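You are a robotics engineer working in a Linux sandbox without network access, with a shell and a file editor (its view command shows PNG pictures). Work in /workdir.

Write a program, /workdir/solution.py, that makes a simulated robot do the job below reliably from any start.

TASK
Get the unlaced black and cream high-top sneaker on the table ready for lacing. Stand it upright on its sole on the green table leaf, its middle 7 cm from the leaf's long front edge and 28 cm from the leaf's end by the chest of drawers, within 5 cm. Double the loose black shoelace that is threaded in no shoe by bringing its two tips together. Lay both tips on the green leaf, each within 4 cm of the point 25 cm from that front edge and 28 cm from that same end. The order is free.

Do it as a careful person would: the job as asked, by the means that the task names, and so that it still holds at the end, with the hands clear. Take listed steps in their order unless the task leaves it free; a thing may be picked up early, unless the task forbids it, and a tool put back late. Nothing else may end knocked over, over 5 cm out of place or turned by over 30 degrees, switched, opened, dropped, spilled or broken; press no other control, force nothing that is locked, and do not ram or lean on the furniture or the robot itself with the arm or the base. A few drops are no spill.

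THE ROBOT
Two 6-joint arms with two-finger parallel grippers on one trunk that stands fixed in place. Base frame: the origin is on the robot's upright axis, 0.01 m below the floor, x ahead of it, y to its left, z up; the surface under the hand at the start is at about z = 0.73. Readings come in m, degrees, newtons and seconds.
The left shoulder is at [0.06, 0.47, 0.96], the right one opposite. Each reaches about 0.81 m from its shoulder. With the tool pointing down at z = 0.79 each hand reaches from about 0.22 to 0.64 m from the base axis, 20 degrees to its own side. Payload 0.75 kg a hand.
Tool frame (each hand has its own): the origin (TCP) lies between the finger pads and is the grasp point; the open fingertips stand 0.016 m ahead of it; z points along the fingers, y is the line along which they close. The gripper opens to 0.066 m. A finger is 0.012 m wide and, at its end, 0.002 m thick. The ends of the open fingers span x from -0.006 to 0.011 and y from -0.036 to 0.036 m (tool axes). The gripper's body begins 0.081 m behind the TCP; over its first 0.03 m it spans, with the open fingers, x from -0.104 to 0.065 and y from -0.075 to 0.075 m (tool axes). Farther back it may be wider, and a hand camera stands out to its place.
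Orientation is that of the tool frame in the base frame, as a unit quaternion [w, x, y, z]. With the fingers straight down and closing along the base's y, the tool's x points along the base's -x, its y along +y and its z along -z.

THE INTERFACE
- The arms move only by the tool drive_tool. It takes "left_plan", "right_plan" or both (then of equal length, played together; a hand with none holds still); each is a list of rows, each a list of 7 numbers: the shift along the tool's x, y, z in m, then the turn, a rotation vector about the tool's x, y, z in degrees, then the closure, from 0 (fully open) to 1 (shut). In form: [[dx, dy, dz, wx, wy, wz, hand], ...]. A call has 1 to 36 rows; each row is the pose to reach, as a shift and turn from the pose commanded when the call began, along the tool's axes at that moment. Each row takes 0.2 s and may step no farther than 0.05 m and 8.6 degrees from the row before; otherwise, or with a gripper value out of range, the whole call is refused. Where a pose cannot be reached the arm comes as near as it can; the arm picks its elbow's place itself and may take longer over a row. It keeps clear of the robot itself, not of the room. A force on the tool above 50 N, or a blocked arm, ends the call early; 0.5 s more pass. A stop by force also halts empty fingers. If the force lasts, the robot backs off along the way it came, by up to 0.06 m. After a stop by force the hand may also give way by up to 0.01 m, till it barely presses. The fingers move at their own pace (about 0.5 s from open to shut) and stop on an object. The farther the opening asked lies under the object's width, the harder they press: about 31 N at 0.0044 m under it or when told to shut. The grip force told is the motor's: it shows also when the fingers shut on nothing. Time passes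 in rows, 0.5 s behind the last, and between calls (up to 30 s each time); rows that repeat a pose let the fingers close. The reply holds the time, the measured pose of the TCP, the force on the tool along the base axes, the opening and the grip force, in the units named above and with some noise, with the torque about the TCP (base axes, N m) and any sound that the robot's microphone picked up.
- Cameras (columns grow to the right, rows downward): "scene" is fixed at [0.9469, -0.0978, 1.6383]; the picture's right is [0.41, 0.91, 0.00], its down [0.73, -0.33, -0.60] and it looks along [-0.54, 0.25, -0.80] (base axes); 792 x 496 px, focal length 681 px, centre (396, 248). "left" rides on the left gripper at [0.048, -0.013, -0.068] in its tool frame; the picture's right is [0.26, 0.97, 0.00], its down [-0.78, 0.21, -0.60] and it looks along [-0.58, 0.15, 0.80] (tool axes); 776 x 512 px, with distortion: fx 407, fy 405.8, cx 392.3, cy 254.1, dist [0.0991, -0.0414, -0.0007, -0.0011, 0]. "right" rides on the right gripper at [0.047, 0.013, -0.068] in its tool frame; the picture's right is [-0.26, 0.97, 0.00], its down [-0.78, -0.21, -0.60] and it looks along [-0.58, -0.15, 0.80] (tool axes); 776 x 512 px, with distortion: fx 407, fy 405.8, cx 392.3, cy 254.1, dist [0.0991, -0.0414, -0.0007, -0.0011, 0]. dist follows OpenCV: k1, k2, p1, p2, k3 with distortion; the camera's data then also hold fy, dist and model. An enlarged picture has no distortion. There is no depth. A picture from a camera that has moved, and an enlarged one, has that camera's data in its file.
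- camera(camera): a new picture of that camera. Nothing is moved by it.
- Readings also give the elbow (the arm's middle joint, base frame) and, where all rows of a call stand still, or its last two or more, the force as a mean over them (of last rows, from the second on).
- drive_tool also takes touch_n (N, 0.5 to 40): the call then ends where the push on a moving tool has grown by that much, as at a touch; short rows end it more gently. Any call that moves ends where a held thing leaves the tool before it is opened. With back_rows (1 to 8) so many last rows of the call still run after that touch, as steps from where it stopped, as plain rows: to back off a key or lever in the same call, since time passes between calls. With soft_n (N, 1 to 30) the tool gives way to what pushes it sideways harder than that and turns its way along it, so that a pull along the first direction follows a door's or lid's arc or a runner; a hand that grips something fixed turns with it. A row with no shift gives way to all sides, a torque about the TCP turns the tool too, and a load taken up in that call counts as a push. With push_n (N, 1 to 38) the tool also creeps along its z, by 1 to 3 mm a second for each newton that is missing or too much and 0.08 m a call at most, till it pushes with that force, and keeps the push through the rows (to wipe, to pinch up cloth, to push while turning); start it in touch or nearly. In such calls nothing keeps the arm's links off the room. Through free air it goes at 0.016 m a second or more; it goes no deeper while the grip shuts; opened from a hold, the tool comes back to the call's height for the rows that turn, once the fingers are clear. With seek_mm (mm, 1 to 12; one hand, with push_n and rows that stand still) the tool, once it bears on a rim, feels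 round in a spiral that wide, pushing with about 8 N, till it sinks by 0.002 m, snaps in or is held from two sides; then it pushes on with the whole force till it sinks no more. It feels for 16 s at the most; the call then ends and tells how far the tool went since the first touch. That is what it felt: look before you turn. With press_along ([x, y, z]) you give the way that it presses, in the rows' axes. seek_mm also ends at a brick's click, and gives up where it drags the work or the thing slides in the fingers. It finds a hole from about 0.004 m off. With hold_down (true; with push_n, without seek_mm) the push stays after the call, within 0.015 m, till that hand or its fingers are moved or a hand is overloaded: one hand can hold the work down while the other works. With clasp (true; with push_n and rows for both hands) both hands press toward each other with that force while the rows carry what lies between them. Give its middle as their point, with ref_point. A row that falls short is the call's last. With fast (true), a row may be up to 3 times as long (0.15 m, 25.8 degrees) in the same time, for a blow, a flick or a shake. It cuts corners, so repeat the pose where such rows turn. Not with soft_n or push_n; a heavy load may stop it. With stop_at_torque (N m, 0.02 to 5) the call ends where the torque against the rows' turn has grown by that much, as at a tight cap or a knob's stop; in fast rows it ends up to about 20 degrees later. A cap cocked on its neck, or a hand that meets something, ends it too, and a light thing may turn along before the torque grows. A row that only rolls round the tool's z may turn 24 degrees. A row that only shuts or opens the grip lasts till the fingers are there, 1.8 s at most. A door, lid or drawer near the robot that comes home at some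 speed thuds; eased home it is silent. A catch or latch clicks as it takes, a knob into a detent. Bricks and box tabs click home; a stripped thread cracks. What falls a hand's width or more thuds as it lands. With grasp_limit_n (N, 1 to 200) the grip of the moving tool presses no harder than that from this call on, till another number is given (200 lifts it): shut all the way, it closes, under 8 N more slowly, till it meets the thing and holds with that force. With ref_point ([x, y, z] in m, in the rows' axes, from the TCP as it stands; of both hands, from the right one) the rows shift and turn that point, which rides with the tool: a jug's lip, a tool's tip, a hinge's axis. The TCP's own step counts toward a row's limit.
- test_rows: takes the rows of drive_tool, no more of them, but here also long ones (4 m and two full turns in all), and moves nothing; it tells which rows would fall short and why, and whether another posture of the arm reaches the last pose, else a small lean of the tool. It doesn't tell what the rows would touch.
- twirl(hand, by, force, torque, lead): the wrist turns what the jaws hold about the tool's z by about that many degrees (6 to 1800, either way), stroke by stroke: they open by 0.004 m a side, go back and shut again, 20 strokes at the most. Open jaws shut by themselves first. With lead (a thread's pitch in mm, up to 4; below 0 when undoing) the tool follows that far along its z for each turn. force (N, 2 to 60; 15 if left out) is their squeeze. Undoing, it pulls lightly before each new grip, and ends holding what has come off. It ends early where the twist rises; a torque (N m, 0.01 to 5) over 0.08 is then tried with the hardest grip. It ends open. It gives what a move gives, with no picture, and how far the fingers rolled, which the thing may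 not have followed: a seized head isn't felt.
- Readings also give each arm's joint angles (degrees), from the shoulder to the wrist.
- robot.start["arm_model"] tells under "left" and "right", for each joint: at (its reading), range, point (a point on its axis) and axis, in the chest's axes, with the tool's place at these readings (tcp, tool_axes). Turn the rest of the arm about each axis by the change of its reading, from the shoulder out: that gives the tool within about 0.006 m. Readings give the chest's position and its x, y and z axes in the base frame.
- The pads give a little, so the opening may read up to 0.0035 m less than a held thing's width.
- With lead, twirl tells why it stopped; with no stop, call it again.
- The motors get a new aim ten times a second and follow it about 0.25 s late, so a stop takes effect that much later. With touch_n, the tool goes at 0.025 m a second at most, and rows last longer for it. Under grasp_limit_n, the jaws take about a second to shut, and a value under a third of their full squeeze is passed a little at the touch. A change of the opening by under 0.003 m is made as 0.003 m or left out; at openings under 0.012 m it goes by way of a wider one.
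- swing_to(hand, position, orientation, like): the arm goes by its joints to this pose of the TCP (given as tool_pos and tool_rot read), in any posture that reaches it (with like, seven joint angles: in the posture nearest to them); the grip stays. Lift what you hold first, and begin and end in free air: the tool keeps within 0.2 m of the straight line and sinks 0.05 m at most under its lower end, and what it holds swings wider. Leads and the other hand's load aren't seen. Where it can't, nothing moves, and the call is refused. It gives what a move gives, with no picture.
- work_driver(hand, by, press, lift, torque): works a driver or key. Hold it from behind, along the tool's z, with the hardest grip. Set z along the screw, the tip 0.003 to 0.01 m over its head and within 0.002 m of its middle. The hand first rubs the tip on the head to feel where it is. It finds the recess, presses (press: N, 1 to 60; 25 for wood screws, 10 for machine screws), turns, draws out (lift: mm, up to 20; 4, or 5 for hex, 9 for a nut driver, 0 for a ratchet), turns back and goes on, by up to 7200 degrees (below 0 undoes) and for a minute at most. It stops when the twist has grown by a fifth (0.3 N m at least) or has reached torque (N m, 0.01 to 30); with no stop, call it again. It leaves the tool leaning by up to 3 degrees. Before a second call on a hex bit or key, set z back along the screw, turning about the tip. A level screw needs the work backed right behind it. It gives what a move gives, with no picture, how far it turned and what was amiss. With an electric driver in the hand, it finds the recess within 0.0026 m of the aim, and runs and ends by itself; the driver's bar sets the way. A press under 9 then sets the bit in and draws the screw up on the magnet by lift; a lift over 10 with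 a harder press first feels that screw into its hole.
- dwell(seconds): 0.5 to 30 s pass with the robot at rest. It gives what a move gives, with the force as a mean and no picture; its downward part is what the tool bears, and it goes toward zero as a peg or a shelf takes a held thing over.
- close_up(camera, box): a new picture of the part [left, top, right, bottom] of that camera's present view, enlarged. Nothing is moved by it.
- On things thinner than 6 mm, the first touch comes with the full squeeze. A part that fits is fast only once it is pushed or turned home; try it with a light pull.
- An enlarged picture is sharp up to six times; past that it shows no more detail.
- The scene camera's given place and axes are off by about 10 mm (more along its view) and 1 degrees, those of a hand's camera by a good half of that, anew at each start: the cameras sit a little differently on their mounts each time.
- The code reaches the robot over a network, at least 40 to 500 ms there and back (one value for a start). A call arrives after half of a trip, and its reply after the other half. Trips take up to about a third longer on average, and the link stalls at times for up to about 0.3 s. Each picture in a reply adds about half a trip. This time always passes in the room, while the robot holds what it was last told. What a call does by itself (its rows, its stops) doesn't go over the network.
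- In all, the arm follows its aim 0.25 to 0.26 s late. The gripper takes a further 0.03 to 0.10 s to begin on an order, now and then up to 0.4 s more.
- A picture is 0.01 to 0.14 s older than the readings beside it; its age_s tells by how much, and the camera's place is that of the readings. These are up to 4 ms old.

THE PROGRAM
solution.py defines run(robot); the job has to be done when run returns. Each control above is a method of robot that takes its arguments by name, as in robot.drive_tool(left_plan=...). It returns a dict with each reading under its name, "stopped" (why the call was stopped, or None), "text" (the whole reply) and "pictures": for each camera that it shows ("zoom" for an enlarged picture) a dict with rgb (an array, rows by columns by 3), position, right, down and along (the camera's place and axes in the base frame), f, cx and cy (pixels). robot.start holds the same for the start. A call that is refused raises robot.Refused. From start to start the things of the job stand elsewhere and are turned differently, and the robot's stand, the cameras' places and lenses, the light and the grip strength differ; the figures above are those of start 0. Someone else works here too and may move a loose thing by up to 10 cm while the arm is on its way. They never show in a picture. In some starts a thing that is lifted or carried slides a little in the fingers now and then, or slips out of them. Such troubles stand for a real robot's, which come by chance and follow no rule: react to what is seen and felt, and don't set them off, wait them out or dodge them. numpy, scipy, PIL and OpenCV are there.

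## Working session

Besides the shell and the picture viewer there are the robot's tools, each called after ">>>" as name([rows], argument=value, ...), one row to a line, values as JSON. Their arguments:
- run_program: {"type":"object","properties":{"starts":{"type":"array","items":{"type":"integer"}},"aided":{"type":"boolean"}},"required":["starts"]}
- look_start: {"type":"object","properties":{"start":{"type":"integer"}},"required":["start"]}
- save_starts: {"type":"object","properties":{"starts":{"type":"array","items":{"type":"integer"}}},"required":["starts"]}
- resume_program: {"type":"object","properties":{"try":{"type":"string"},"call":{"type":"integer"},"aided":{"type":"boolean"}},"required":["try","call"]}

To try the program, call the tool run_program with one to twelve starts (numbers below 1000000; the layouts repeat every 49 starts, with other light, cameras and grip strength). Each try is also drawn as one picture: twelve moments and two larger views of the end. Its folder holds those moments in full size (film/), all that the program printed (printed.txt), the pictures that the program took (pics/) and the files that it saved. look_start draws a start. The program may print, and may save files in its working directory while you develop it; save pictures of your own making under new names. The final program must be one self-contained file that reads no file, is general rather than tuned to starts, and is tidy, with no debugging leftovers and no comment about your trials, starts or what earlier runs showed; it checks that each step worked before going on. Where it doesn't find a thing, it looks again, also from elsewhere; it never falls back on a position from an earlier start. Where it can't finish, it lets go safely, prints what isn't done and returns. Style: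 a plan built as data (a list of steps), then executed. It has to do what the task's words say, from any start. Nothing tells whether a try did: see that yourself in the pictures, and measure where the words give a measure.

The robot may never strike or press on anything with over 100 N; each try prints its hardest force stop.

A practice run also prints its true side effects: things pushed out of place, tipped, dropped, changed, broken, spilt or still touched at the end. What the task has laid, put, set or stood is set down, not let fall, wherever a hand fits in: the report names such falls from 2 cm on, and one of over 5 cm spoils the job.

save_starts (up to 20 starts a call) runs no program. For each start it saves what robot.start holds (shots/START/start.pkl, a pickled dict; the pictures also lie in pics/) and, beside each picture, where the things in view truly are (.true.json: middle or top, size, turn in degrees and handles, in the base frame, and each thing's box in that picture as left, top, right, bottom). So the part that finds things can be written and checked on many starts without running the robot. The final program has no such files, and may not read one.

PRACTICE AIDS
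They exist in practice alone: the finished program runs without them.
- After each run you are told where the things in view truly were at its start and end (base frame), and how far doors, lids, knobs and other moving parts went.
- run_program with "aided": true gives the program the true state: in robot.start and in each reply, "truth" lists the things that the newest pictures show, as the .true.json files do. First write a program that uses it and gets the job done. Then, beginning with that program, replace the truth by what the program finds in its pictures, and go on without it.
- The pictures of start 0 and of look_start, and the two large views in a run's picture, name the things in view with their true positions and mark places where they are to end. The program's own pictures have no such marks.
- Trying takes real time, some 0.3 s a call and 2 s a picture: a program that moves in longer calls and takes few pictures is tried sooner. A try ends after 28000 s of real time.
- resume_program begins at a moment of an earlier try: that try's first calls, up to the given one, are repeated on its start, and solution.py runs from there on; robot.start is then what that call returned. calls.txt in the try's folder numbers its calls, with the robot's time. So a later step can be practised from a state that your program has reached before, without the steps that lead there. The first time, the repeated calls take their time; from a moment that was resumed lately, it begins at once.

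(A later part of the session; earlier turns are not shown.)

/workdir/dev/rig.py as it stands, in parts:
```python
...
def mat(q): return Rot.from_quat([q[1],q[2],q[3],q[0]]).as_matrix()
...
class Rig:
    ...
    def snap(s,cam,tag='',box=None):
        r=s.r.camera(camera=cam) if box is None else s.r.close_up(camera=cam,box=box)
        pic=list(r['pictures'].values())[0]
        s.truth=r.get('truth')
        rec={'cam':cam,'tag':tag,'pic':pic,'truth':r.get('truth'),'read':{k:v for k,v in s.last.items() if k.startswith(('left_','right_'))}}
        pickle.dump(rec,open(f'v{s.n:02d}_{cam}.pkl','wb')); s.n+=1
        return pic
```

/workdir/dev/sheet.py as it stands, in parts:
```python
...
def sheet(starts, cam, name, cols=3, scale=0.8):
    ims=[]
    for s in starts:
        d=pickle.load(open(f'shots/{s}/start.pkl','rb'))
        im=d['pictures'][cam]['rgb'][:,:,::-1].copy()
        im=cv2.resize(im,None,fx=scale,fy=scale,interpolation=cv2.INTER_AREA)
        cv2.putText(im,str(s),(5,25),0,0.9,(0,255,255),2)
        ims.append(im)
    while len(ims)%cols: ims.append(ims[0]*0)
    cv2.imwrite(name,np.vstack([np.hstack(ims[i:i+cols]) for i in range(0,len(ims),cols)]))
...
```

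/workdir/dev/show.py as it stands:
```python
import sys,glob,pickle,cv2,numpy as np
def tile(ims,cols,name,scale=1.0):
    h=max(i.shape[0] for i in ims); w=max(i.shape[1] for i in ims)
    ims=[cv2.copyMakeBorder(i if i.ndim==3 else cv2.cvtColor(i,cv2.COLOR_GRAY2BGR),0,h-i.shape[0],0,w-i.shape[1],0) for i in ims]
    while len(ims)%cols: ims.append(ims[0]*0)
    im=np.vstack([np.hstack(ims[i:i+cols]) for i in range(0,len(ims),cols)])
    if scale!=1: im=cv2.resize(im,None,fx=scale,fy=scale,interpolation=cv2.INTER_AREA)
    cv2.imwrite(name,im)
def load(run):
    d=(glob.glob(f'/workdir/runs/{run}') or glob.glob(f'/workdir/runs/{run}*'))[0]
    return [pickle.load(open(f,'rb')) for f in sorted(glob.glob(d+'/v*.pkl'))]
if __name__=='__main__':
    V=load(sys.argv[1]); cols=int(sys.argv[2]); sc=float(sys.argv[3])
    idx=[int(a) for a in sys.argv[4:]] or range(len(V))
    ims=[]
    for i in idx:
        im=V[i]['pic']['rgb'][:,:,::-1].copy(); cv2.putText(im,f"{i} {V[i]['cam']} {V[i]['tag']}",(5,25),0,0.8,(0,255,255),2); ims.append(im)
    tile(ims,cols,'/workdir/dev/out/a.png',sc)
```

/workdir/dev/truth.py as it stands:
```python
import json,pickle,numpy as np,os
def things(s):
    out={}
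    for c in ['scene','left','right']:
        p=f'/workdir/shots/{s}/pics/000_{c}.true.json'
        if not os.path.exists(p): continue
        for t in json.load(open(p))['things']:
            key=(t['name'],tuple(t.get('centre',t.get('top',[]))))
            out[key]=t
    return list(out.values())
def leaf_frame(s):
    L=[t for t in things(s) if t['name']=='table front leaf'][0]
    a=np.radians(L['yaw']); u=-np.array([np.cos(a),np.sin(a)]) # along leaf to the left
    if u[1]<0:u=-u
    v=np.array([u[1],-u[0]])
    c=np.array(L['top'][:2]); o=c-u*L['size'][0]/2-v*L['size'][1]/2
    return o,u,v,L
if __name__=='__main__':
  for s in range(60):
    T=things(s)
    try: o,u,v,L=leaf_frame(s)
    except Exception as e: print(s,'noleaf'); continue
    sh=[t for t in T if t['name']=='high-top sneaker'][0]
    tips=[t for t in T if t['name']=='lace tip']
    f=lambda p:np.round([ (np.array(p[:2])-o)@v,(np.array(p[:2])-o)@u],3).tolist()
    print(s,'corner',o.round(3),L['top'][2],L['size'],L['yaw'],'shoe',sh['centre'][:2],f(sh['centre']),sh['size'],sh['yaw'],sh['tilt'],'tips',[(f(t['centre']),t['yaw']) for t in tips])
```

View /workdir/dev/out/a.png

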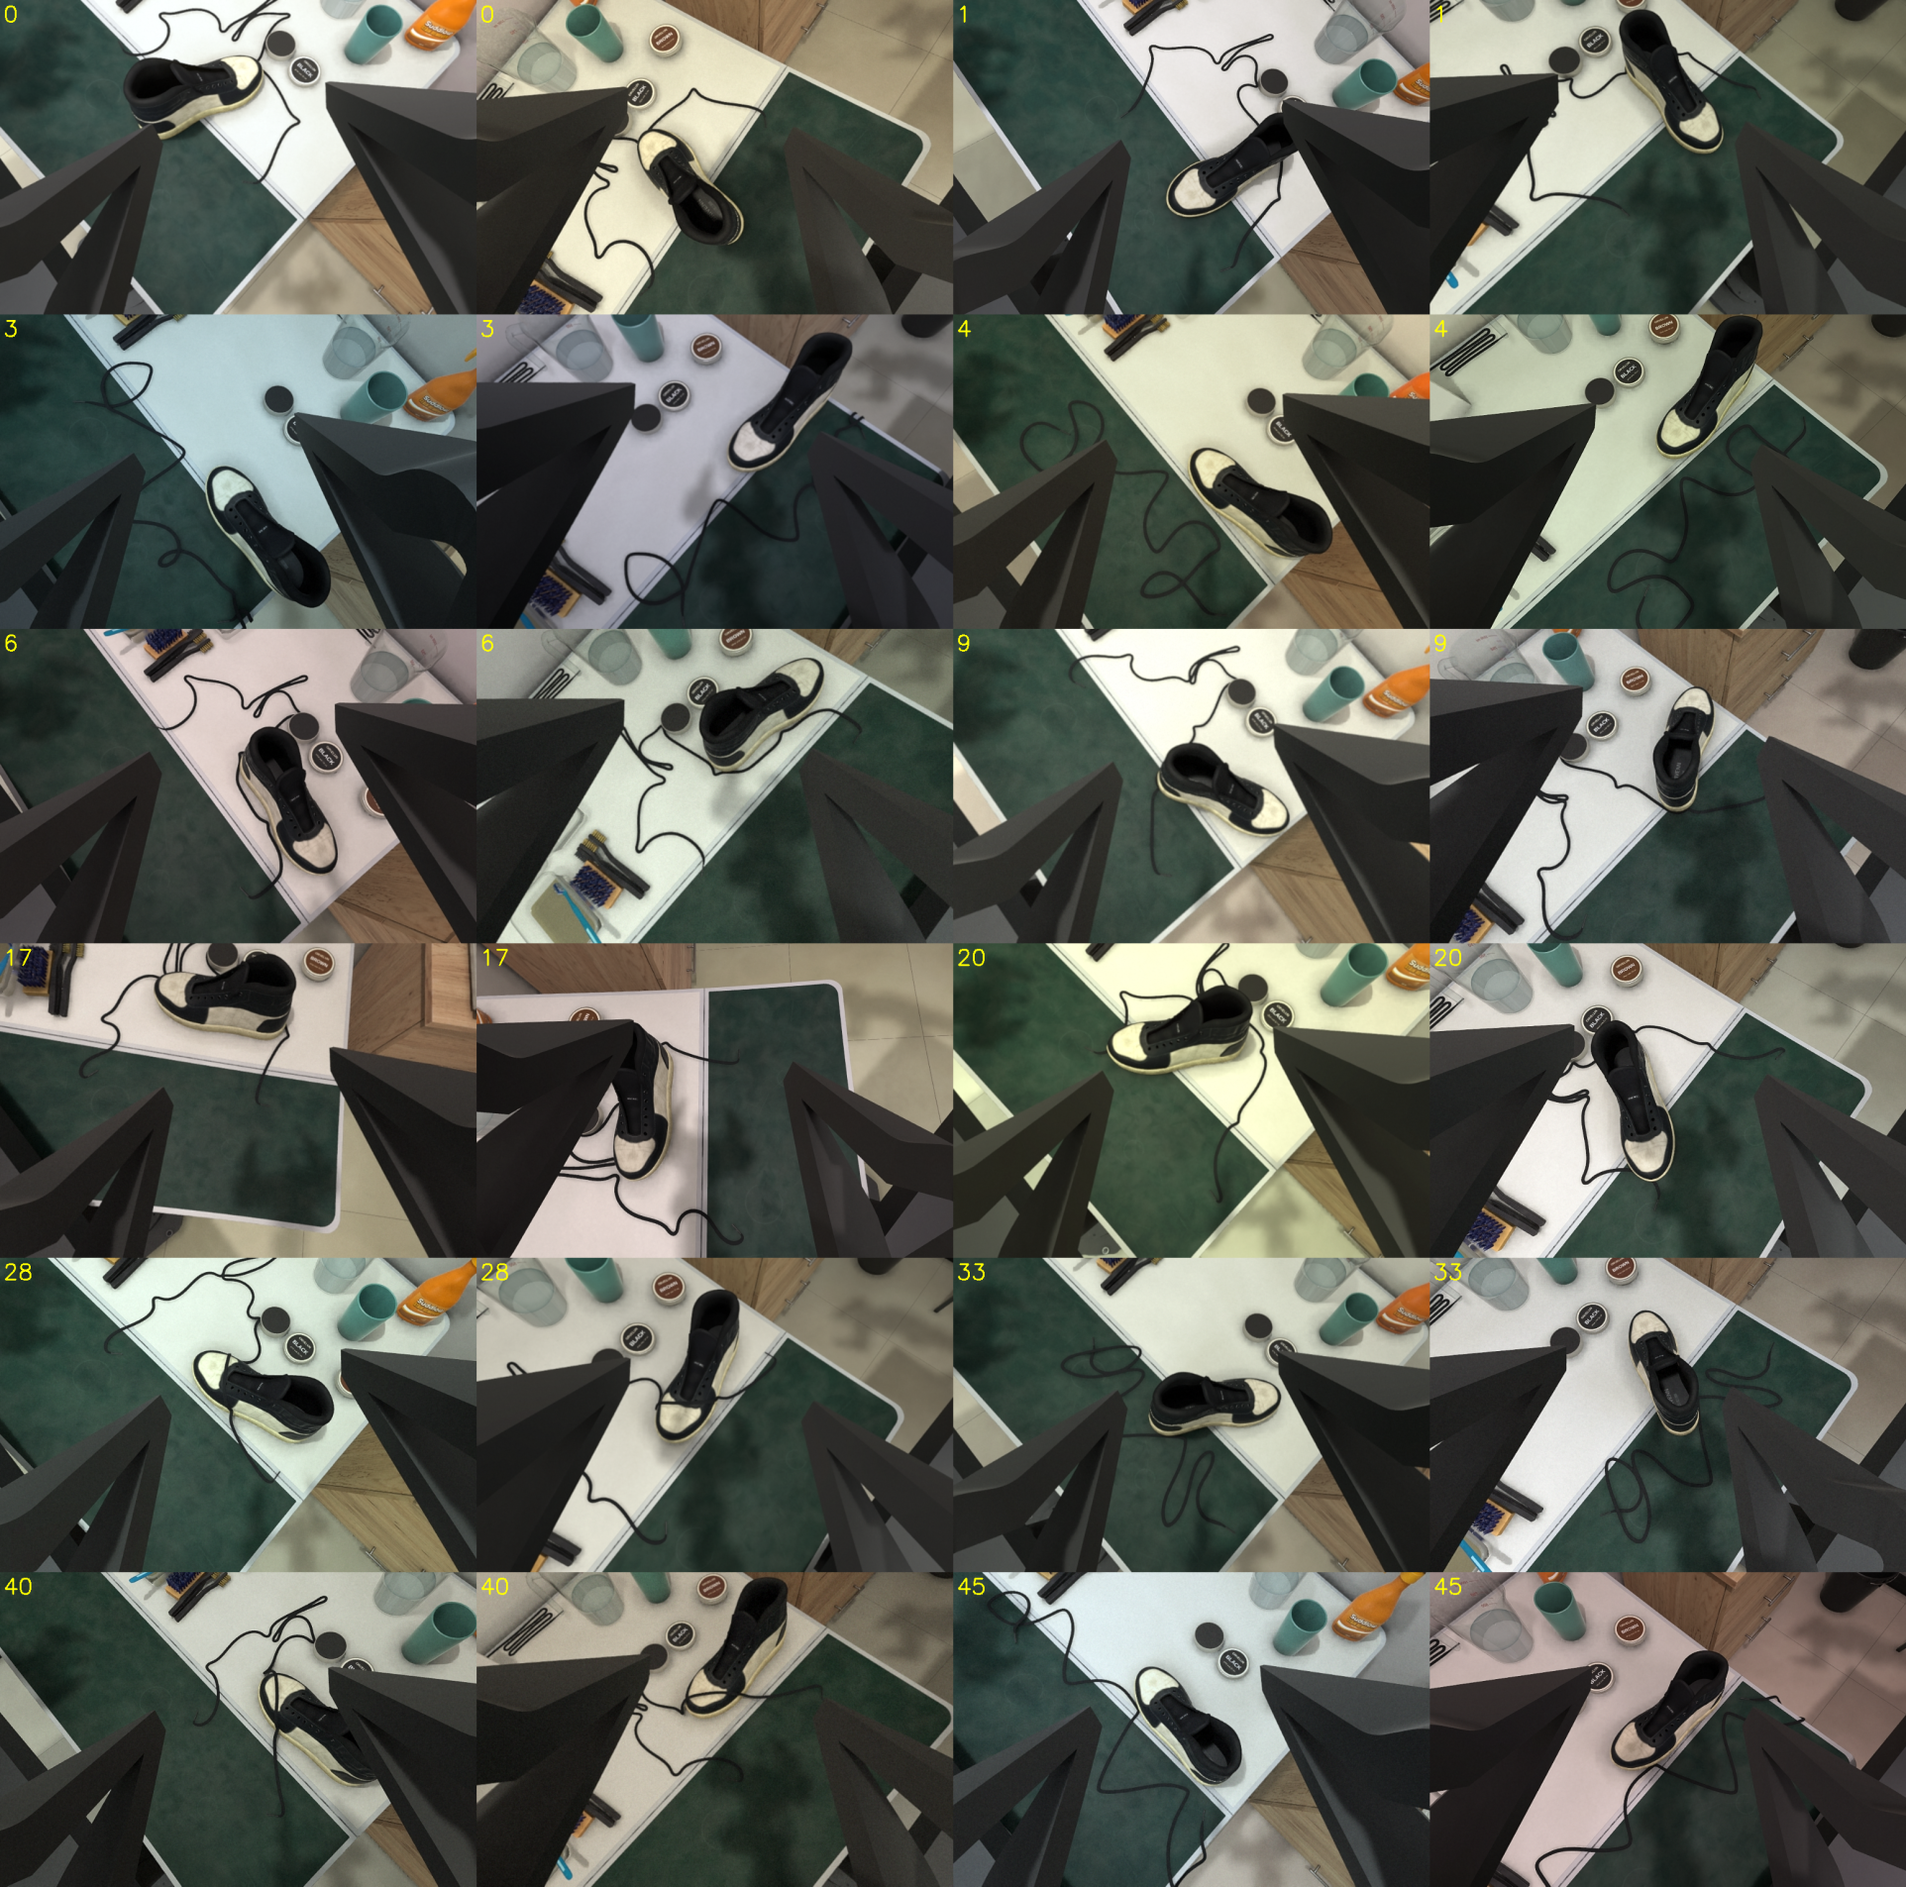

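```bash
cd /workdir; python3 - <<'E'
import sys; sys.path.insert(0,'dev')
from show import *
ims=[]
for s,c in [(0,'left'),(0,'right')]:
    d=pickle.load(open(f'shots/{s}/start.pkl','rb'))
    V=[v['pic']['rgb'] for v in load(f'007_start{s}') if v['cam']==c]+[d['pictures'][c]['rgb']]
    m=np.mean([np.sqrt(v/255.) for v in V],0)
    im=(np.clip(m*1.3,0,1)*255).astype(np.uint8)[:,:,::-1].copy()
    for x in range(0,776,50): cv2.line(im,(x,0),(x,6),(0,255,255)); cv2.putText(im,str(x),(x,16),0,0.35,(0,255,255))
    for y in range(0,512,50): cv2.line(im,(0,y),(6,y),(0,255,255)); cv2.putText(im,str(y),(8,y+4),0,0.35,(0,255,255))
    ims.append(im)
for c in ('left','right'):
    m=np.mean([np.sqrt(pickle.load(open(f'shots/{s}/start.pkl','rb'))['pictures'][c]['rgb']/255.) for s in range(60)],0)
    ims.append((np.clip(m*1.3,0,1)*255).astype(np.uint8)[:,:,::-1].copy())
tile(ims,2,'dev/out/a.png',1)
E
```

```text
(no output)
```

View /workdir/dev/out/a.png

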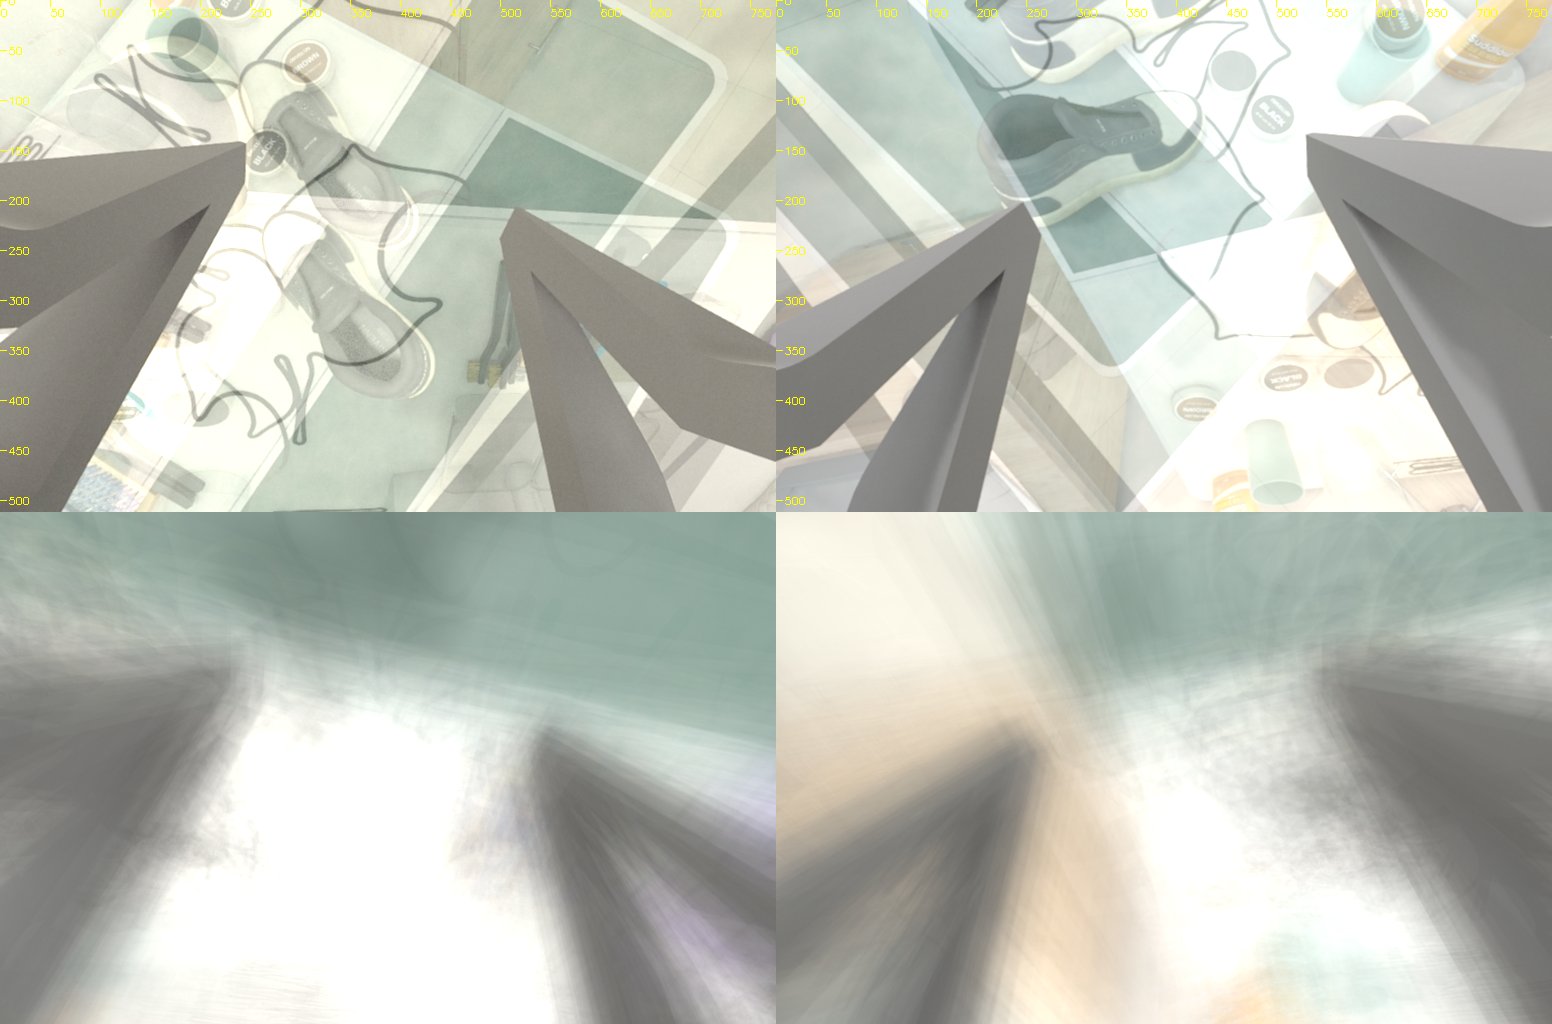

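```bash
cd /workdir; cat > dev/stats.py <<'E'
import sys; sys.path.insert(0,'/workdir/dev')
from show import *
from truth import *
from scipy.spatial.transform import Rotation as Rot
def proj(p,P):
    R=np.array([p['right'],p['down'],p['along']]); q=(P-p['position'])@R.T
    x,y=q[...,0]/q[...,2],q[...,1]/q[...,2]
    if 'dist' in p:
        r=x*x+y*y; k=1+p['dist'][0]*r+p['dist'][1]*r*r; x,y=x*k,y*k
    return np.stack([x*p['f']+p['cx'],y*p.get('fy',p['f'])+p['cy']],-1)
for s in [0,1,3,4,6,9,17,20,28,33,40,45]:
    V=load(f'007_start{s}'); o,u,v,L=leaf_frame(s)
    out=[]
    for i in (1,3,4):
        p=V[i]['pic']; im=p['rgb'].astype(float)
        def samp(v0,v1,u0,u1):
            a,b=np.meshgrid(np.linspace(v0,v1,30),np.linspace(u0,u1,30))
            P=np.concatenate([o+a[...,None]*v+b[...,None]*u,np.full(a.shape+(1,),L['top'][2])],-1)
            q=proj(p,P).reshape(-1,2).astype(int); q=q[(q[:,0]>0)&(q[:,0]<776)&(q[:,1]>0)&(q[:,1]<496)]
            return np.median(im[q[:,1],q[:,0]],0).astype(int).tolist() if len(q) else None
        out.append((samp(0.17,0.26,0.1,0.4),samp(0.35,0.6,0.1,0.5)))
    print(s,out)
E
python3 dev/stats.py
python3 - <<'E'
import sys; sys.path.insert(0,'/workdir/dev')
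from show import *
ims=[]
for run,i,box in [('007_start4',1,(80,100,440,340)),('007_start33',3,(260,120,620,360)),('007_start45',3,(300,140,660,380)),('006',7,(150,272,510,512))]:
    im=load(run)[i]['pic']['rgb'][box[1]:box[3],box[0]:box[2]].astype(np.float32)
    a=np.clip(im*3,0,255).astype(np.uint8)[:,:,::-1]
    l=np.log(cv2.GaussianBlur(im,(0,0),1)+5)
    g=np.clip((l[...,1]-l[...,0])*300+60,0,255).astype(np.uint8)
    G=np.clip((l[...,1]-3.0)*160,0,255).astype(np.uint8)
    ims+= [cv2.resize(x,None,fx=1.5,fy=1.5) for x in (a,g,G)]
tile(ims,3,'/workdir/dev/out/a.png')
E
```

```text
0 [([60, 78, 72], [240, 243, 233]), ([40, 49, 40], [203, 196, 170]), ([46, 59, 59], [204, 206, 216])]
1 [([54, 72, 66], [217, 215, 209]), ([41, 57, 48], [187, 189, 171]), ([48, 70, 54], [209, 220, 187])]
3 [([41, 62, 60], [180, 205, 208]), ([30, 38, 40], [178, 177, 187]), ([34, 58, 53], [195, 215, 219])]
4 [([54, 69, 56], [221, 220, 190]), ([34, 47, 41], [180, 188, 162]), ([44, 57, 53], [217, 205, 206])]
6 [([51, 60, 54], [185, 170, 165]), ([37, 46, 40], [181, 187, 173]), ([48, 55, 42], [188, 150, 124])]
9 [([64, 80, 70], [243, 243, 223]), ([41, 56, 51], [195, 195, 191]), ([46, 64, 59], [176, 194, 187])]
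17 [([50, 62, 54], [161, 151, 131]), ([45, 55, 50], [68, 62, 58]), ([40, 56, 50], [134, 136, 119])]
20 [([63, 82, 62], [176, 176, 137]), ([42, 59, 51], [190, 187, 177]), ([49, 70, 59], [216, 230, 215])]
28 [([53, 75, 65], [199, 211, 195]), ([43, 58, 49], [167, 164, 146]), ([43, 59, 51], [153, 151, 139])]
33 [([47, 61, 53], [211, 214, 195]), ([38, 50, 46], [198, 197, 189]), ([39, 58, 51], [208, 226, 212])]
40 [([48, 62, 53], [177, 177, 161]), ([36, 48, 38], [144, 135, 118]), ([46, 65, 56], [193, 190, 168])]
45 [([54, 72, 68], [205, 215, 212]), ([41, 43, 39], [174, 156, 150]), ([43, 56, 47], [209, 201, 183])]
```

View /workdir/dev/out/a.png

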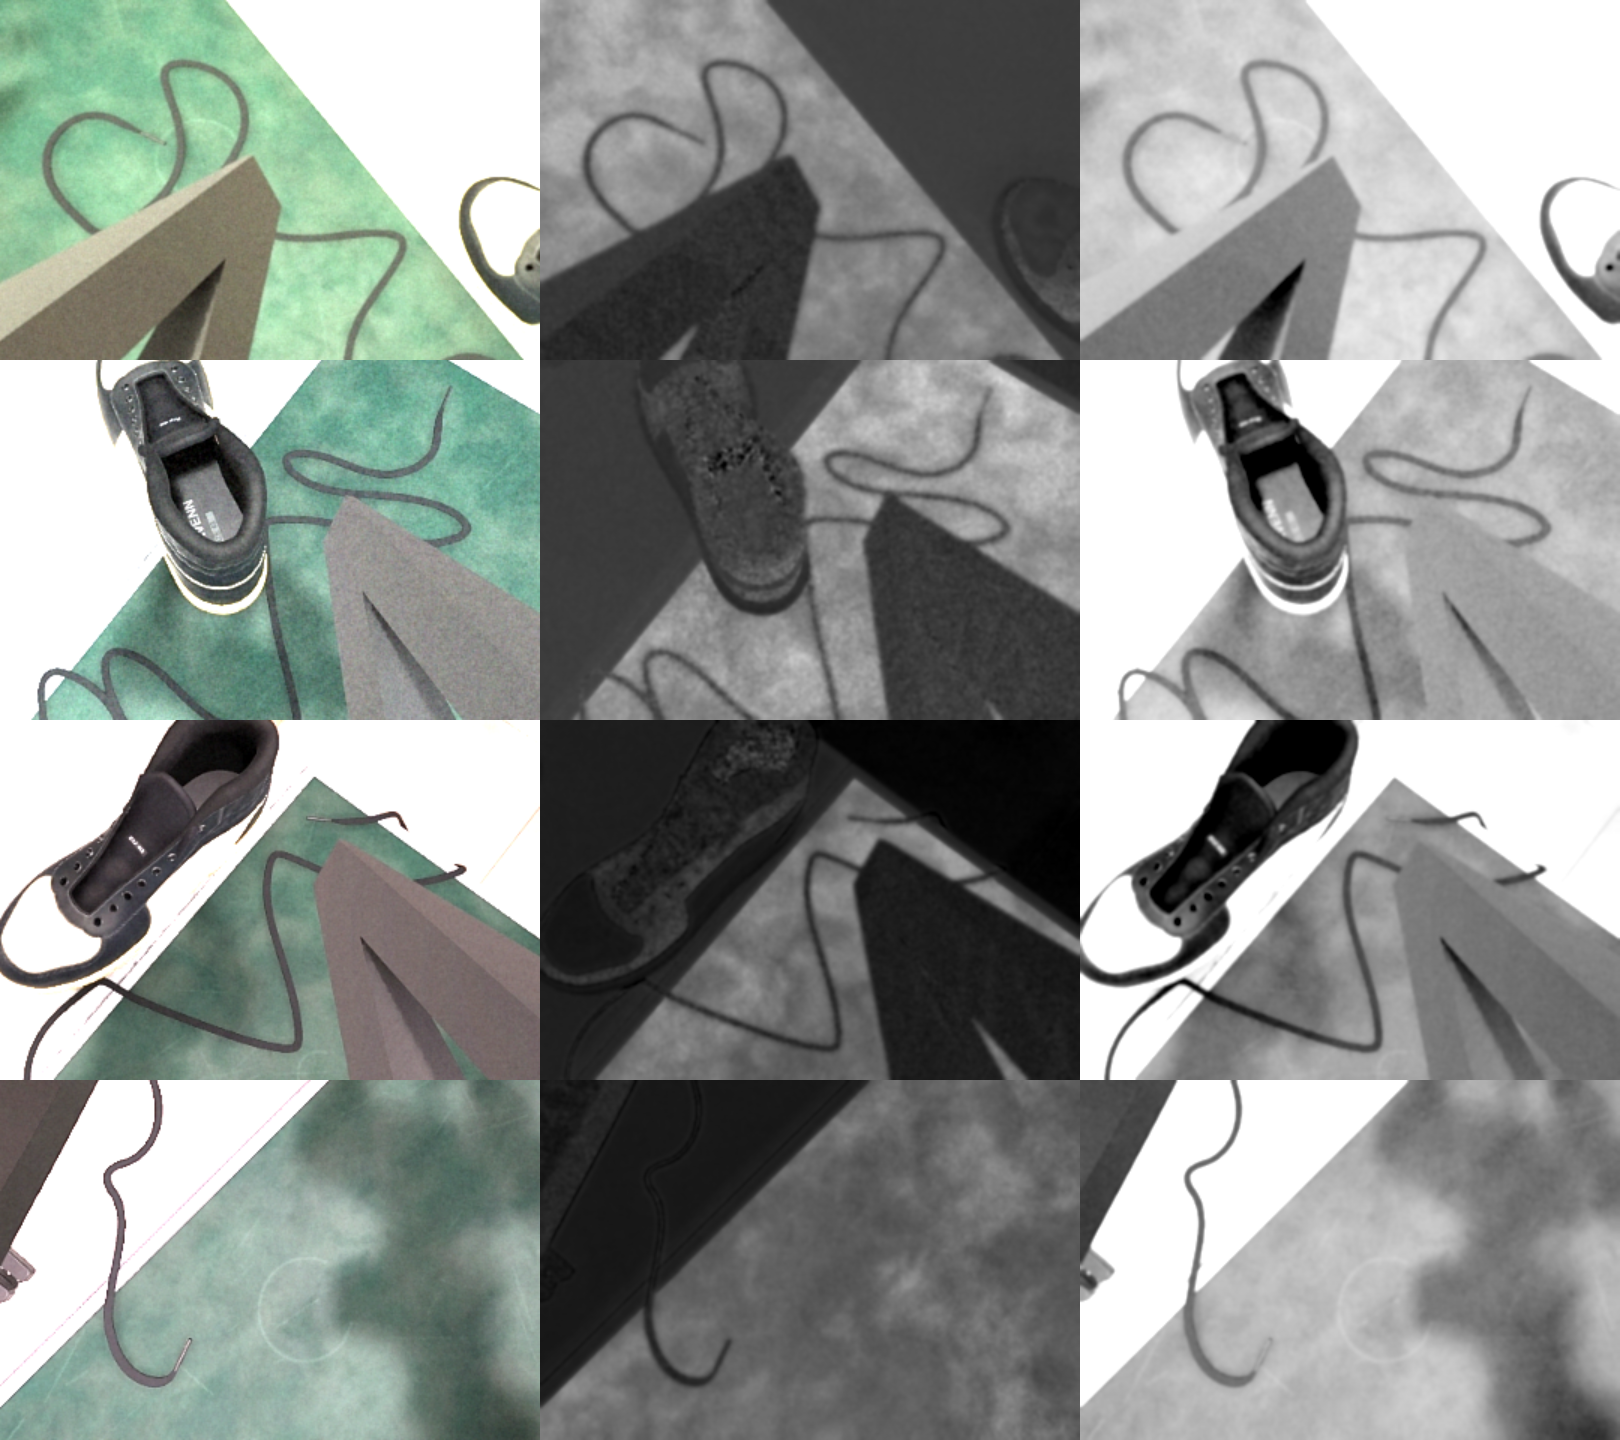

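```bash
cd /workdir; cat > dev/fingerfit.py <<'E'
import sys; sys.path.insert(0,'/workdir/dev')
from show import *
from rig import mat
from scipy.optimize import least_squares, minimize
from scipy.ndimage import map_coordinates
def mount(rec):
    h=rec['cam']; p=rec['pic']; R=mat(rec['read'][h+'_tool_rot']); t=np.array(rec['read'][h+'_tool_pos'])
    C=np.array([p['right'],p['down'],p['along']]).T
    return R.T@(p['position']-t), R.T@C
V=load('007_start0')
M={v['cam']:mount(v) for v in V if v['cam']!='scene'}
print(M)
P=V[0]['pic']
def proj(h,X,d):
    t,C=M[h]; q=(X-t-d)@C
    x,y=q[...,0]/q[...,2],q[...,1]/q[...,2]; r=x*x+y*y; k=1+P['dist'][0]*r+P['dist'][1]*r*r
    return np.stack([x*k*P['f']+P['cx'],y*k*P['fy']+P['cy']],-1)
obs={('left',-1):[(245,141),(245,182),(0,162),(62,511)],('left',1):[(517,207),(500,239),(700,309),(555,511)],
     ('right',-1):[(247,202),(264,235),(40,306),(200,511)],('right',1):[(530,134),(531,175),(775,153),(710,511)]}
def model(m):
    A=np.array([m[0],m[1],0.016]);B=np.array([m[2],m[3],0.016])
    return A,B,A+np.array([m[4],m[5],-1])*0.03,B+np.array([m[6],m[7],-1])*0.03
def res(x):
    A,B,C,D=model(x); r=[]
    for (h,s),o in obs.items():
        d=x[8:11] if h=='left' else x[11:14]; S=np.array([1,s,1]); o=np.array(o,float)
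        r+=list(proj(h,A*S,d)-o[0])+list(proj(h,B*S,d)-o[1])
        for a,b,q in ((A,C,o[2]),(B,D,o[3])):
            L=proj(h,(a+np.linspace(0,1.8,400)[:,None]*(b-a))*S,d); i=np.argmin(np.linalg.norm(L[:-1]-q,axis=1)); t=L[i+1]-L[i]; t/=np.linalg.norm(t)
            r.append(t[0]*(q-L[i])[1]-t[1]*(q-L[i])[0])
    return np.r_[r,x[8:]/0.005,(x[3]-0.033)/0.0005,x[7]/0.02]
f=least_squares(res,[0.006,0.035,-0.006,0.033,0.2,0.4,-0.2,0,0,0,0,0,0,0],x_scale=0.01)
print(f.x.round(4),f.fun.round(1))
E
python3 dev/fingerfit.py
```

```text
{'right': (array([ 0.04828205,  0.01378141, -0.06706173]), array([[-0.25814948, -0.77695498, -0.57427726],
       [ 0.96611743, -0.20618784, -0.15531519],
       [ 0.00223761, -0.59480694,  0.80383804]])), 'left': (array([ 0.04845271, -0.01228395, -0.0664417 ]), array([[ 0.25717825, -0.77675646, -0.57487369],
       [ 0.96632706,  0.20763417,  0.15183914],
       [ 0.00134091, -0.59453489,  0.80403538]]))}
[ 0.0086  0.0329 -0.0012  0.0328  0.2508  0.2922 -0.2719  0.051   0.0017
  0.0022 -0.0064 -0.0017 -0.0006 -0.0027] [ 0.5 -0.7 -0.8 -2.2  1.8 -0.4  0.4  0.3  0.4 -0.1  0.6 -0.4 -0.1  1.5
  1.9  1.7  0.9 -0.7 -0.6 -0.5  0.3  0.1  1.9 -0.8  0.3  0.4 -1.3 -0.3
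 -0.1 -0.5 -0.5  2.5]
```

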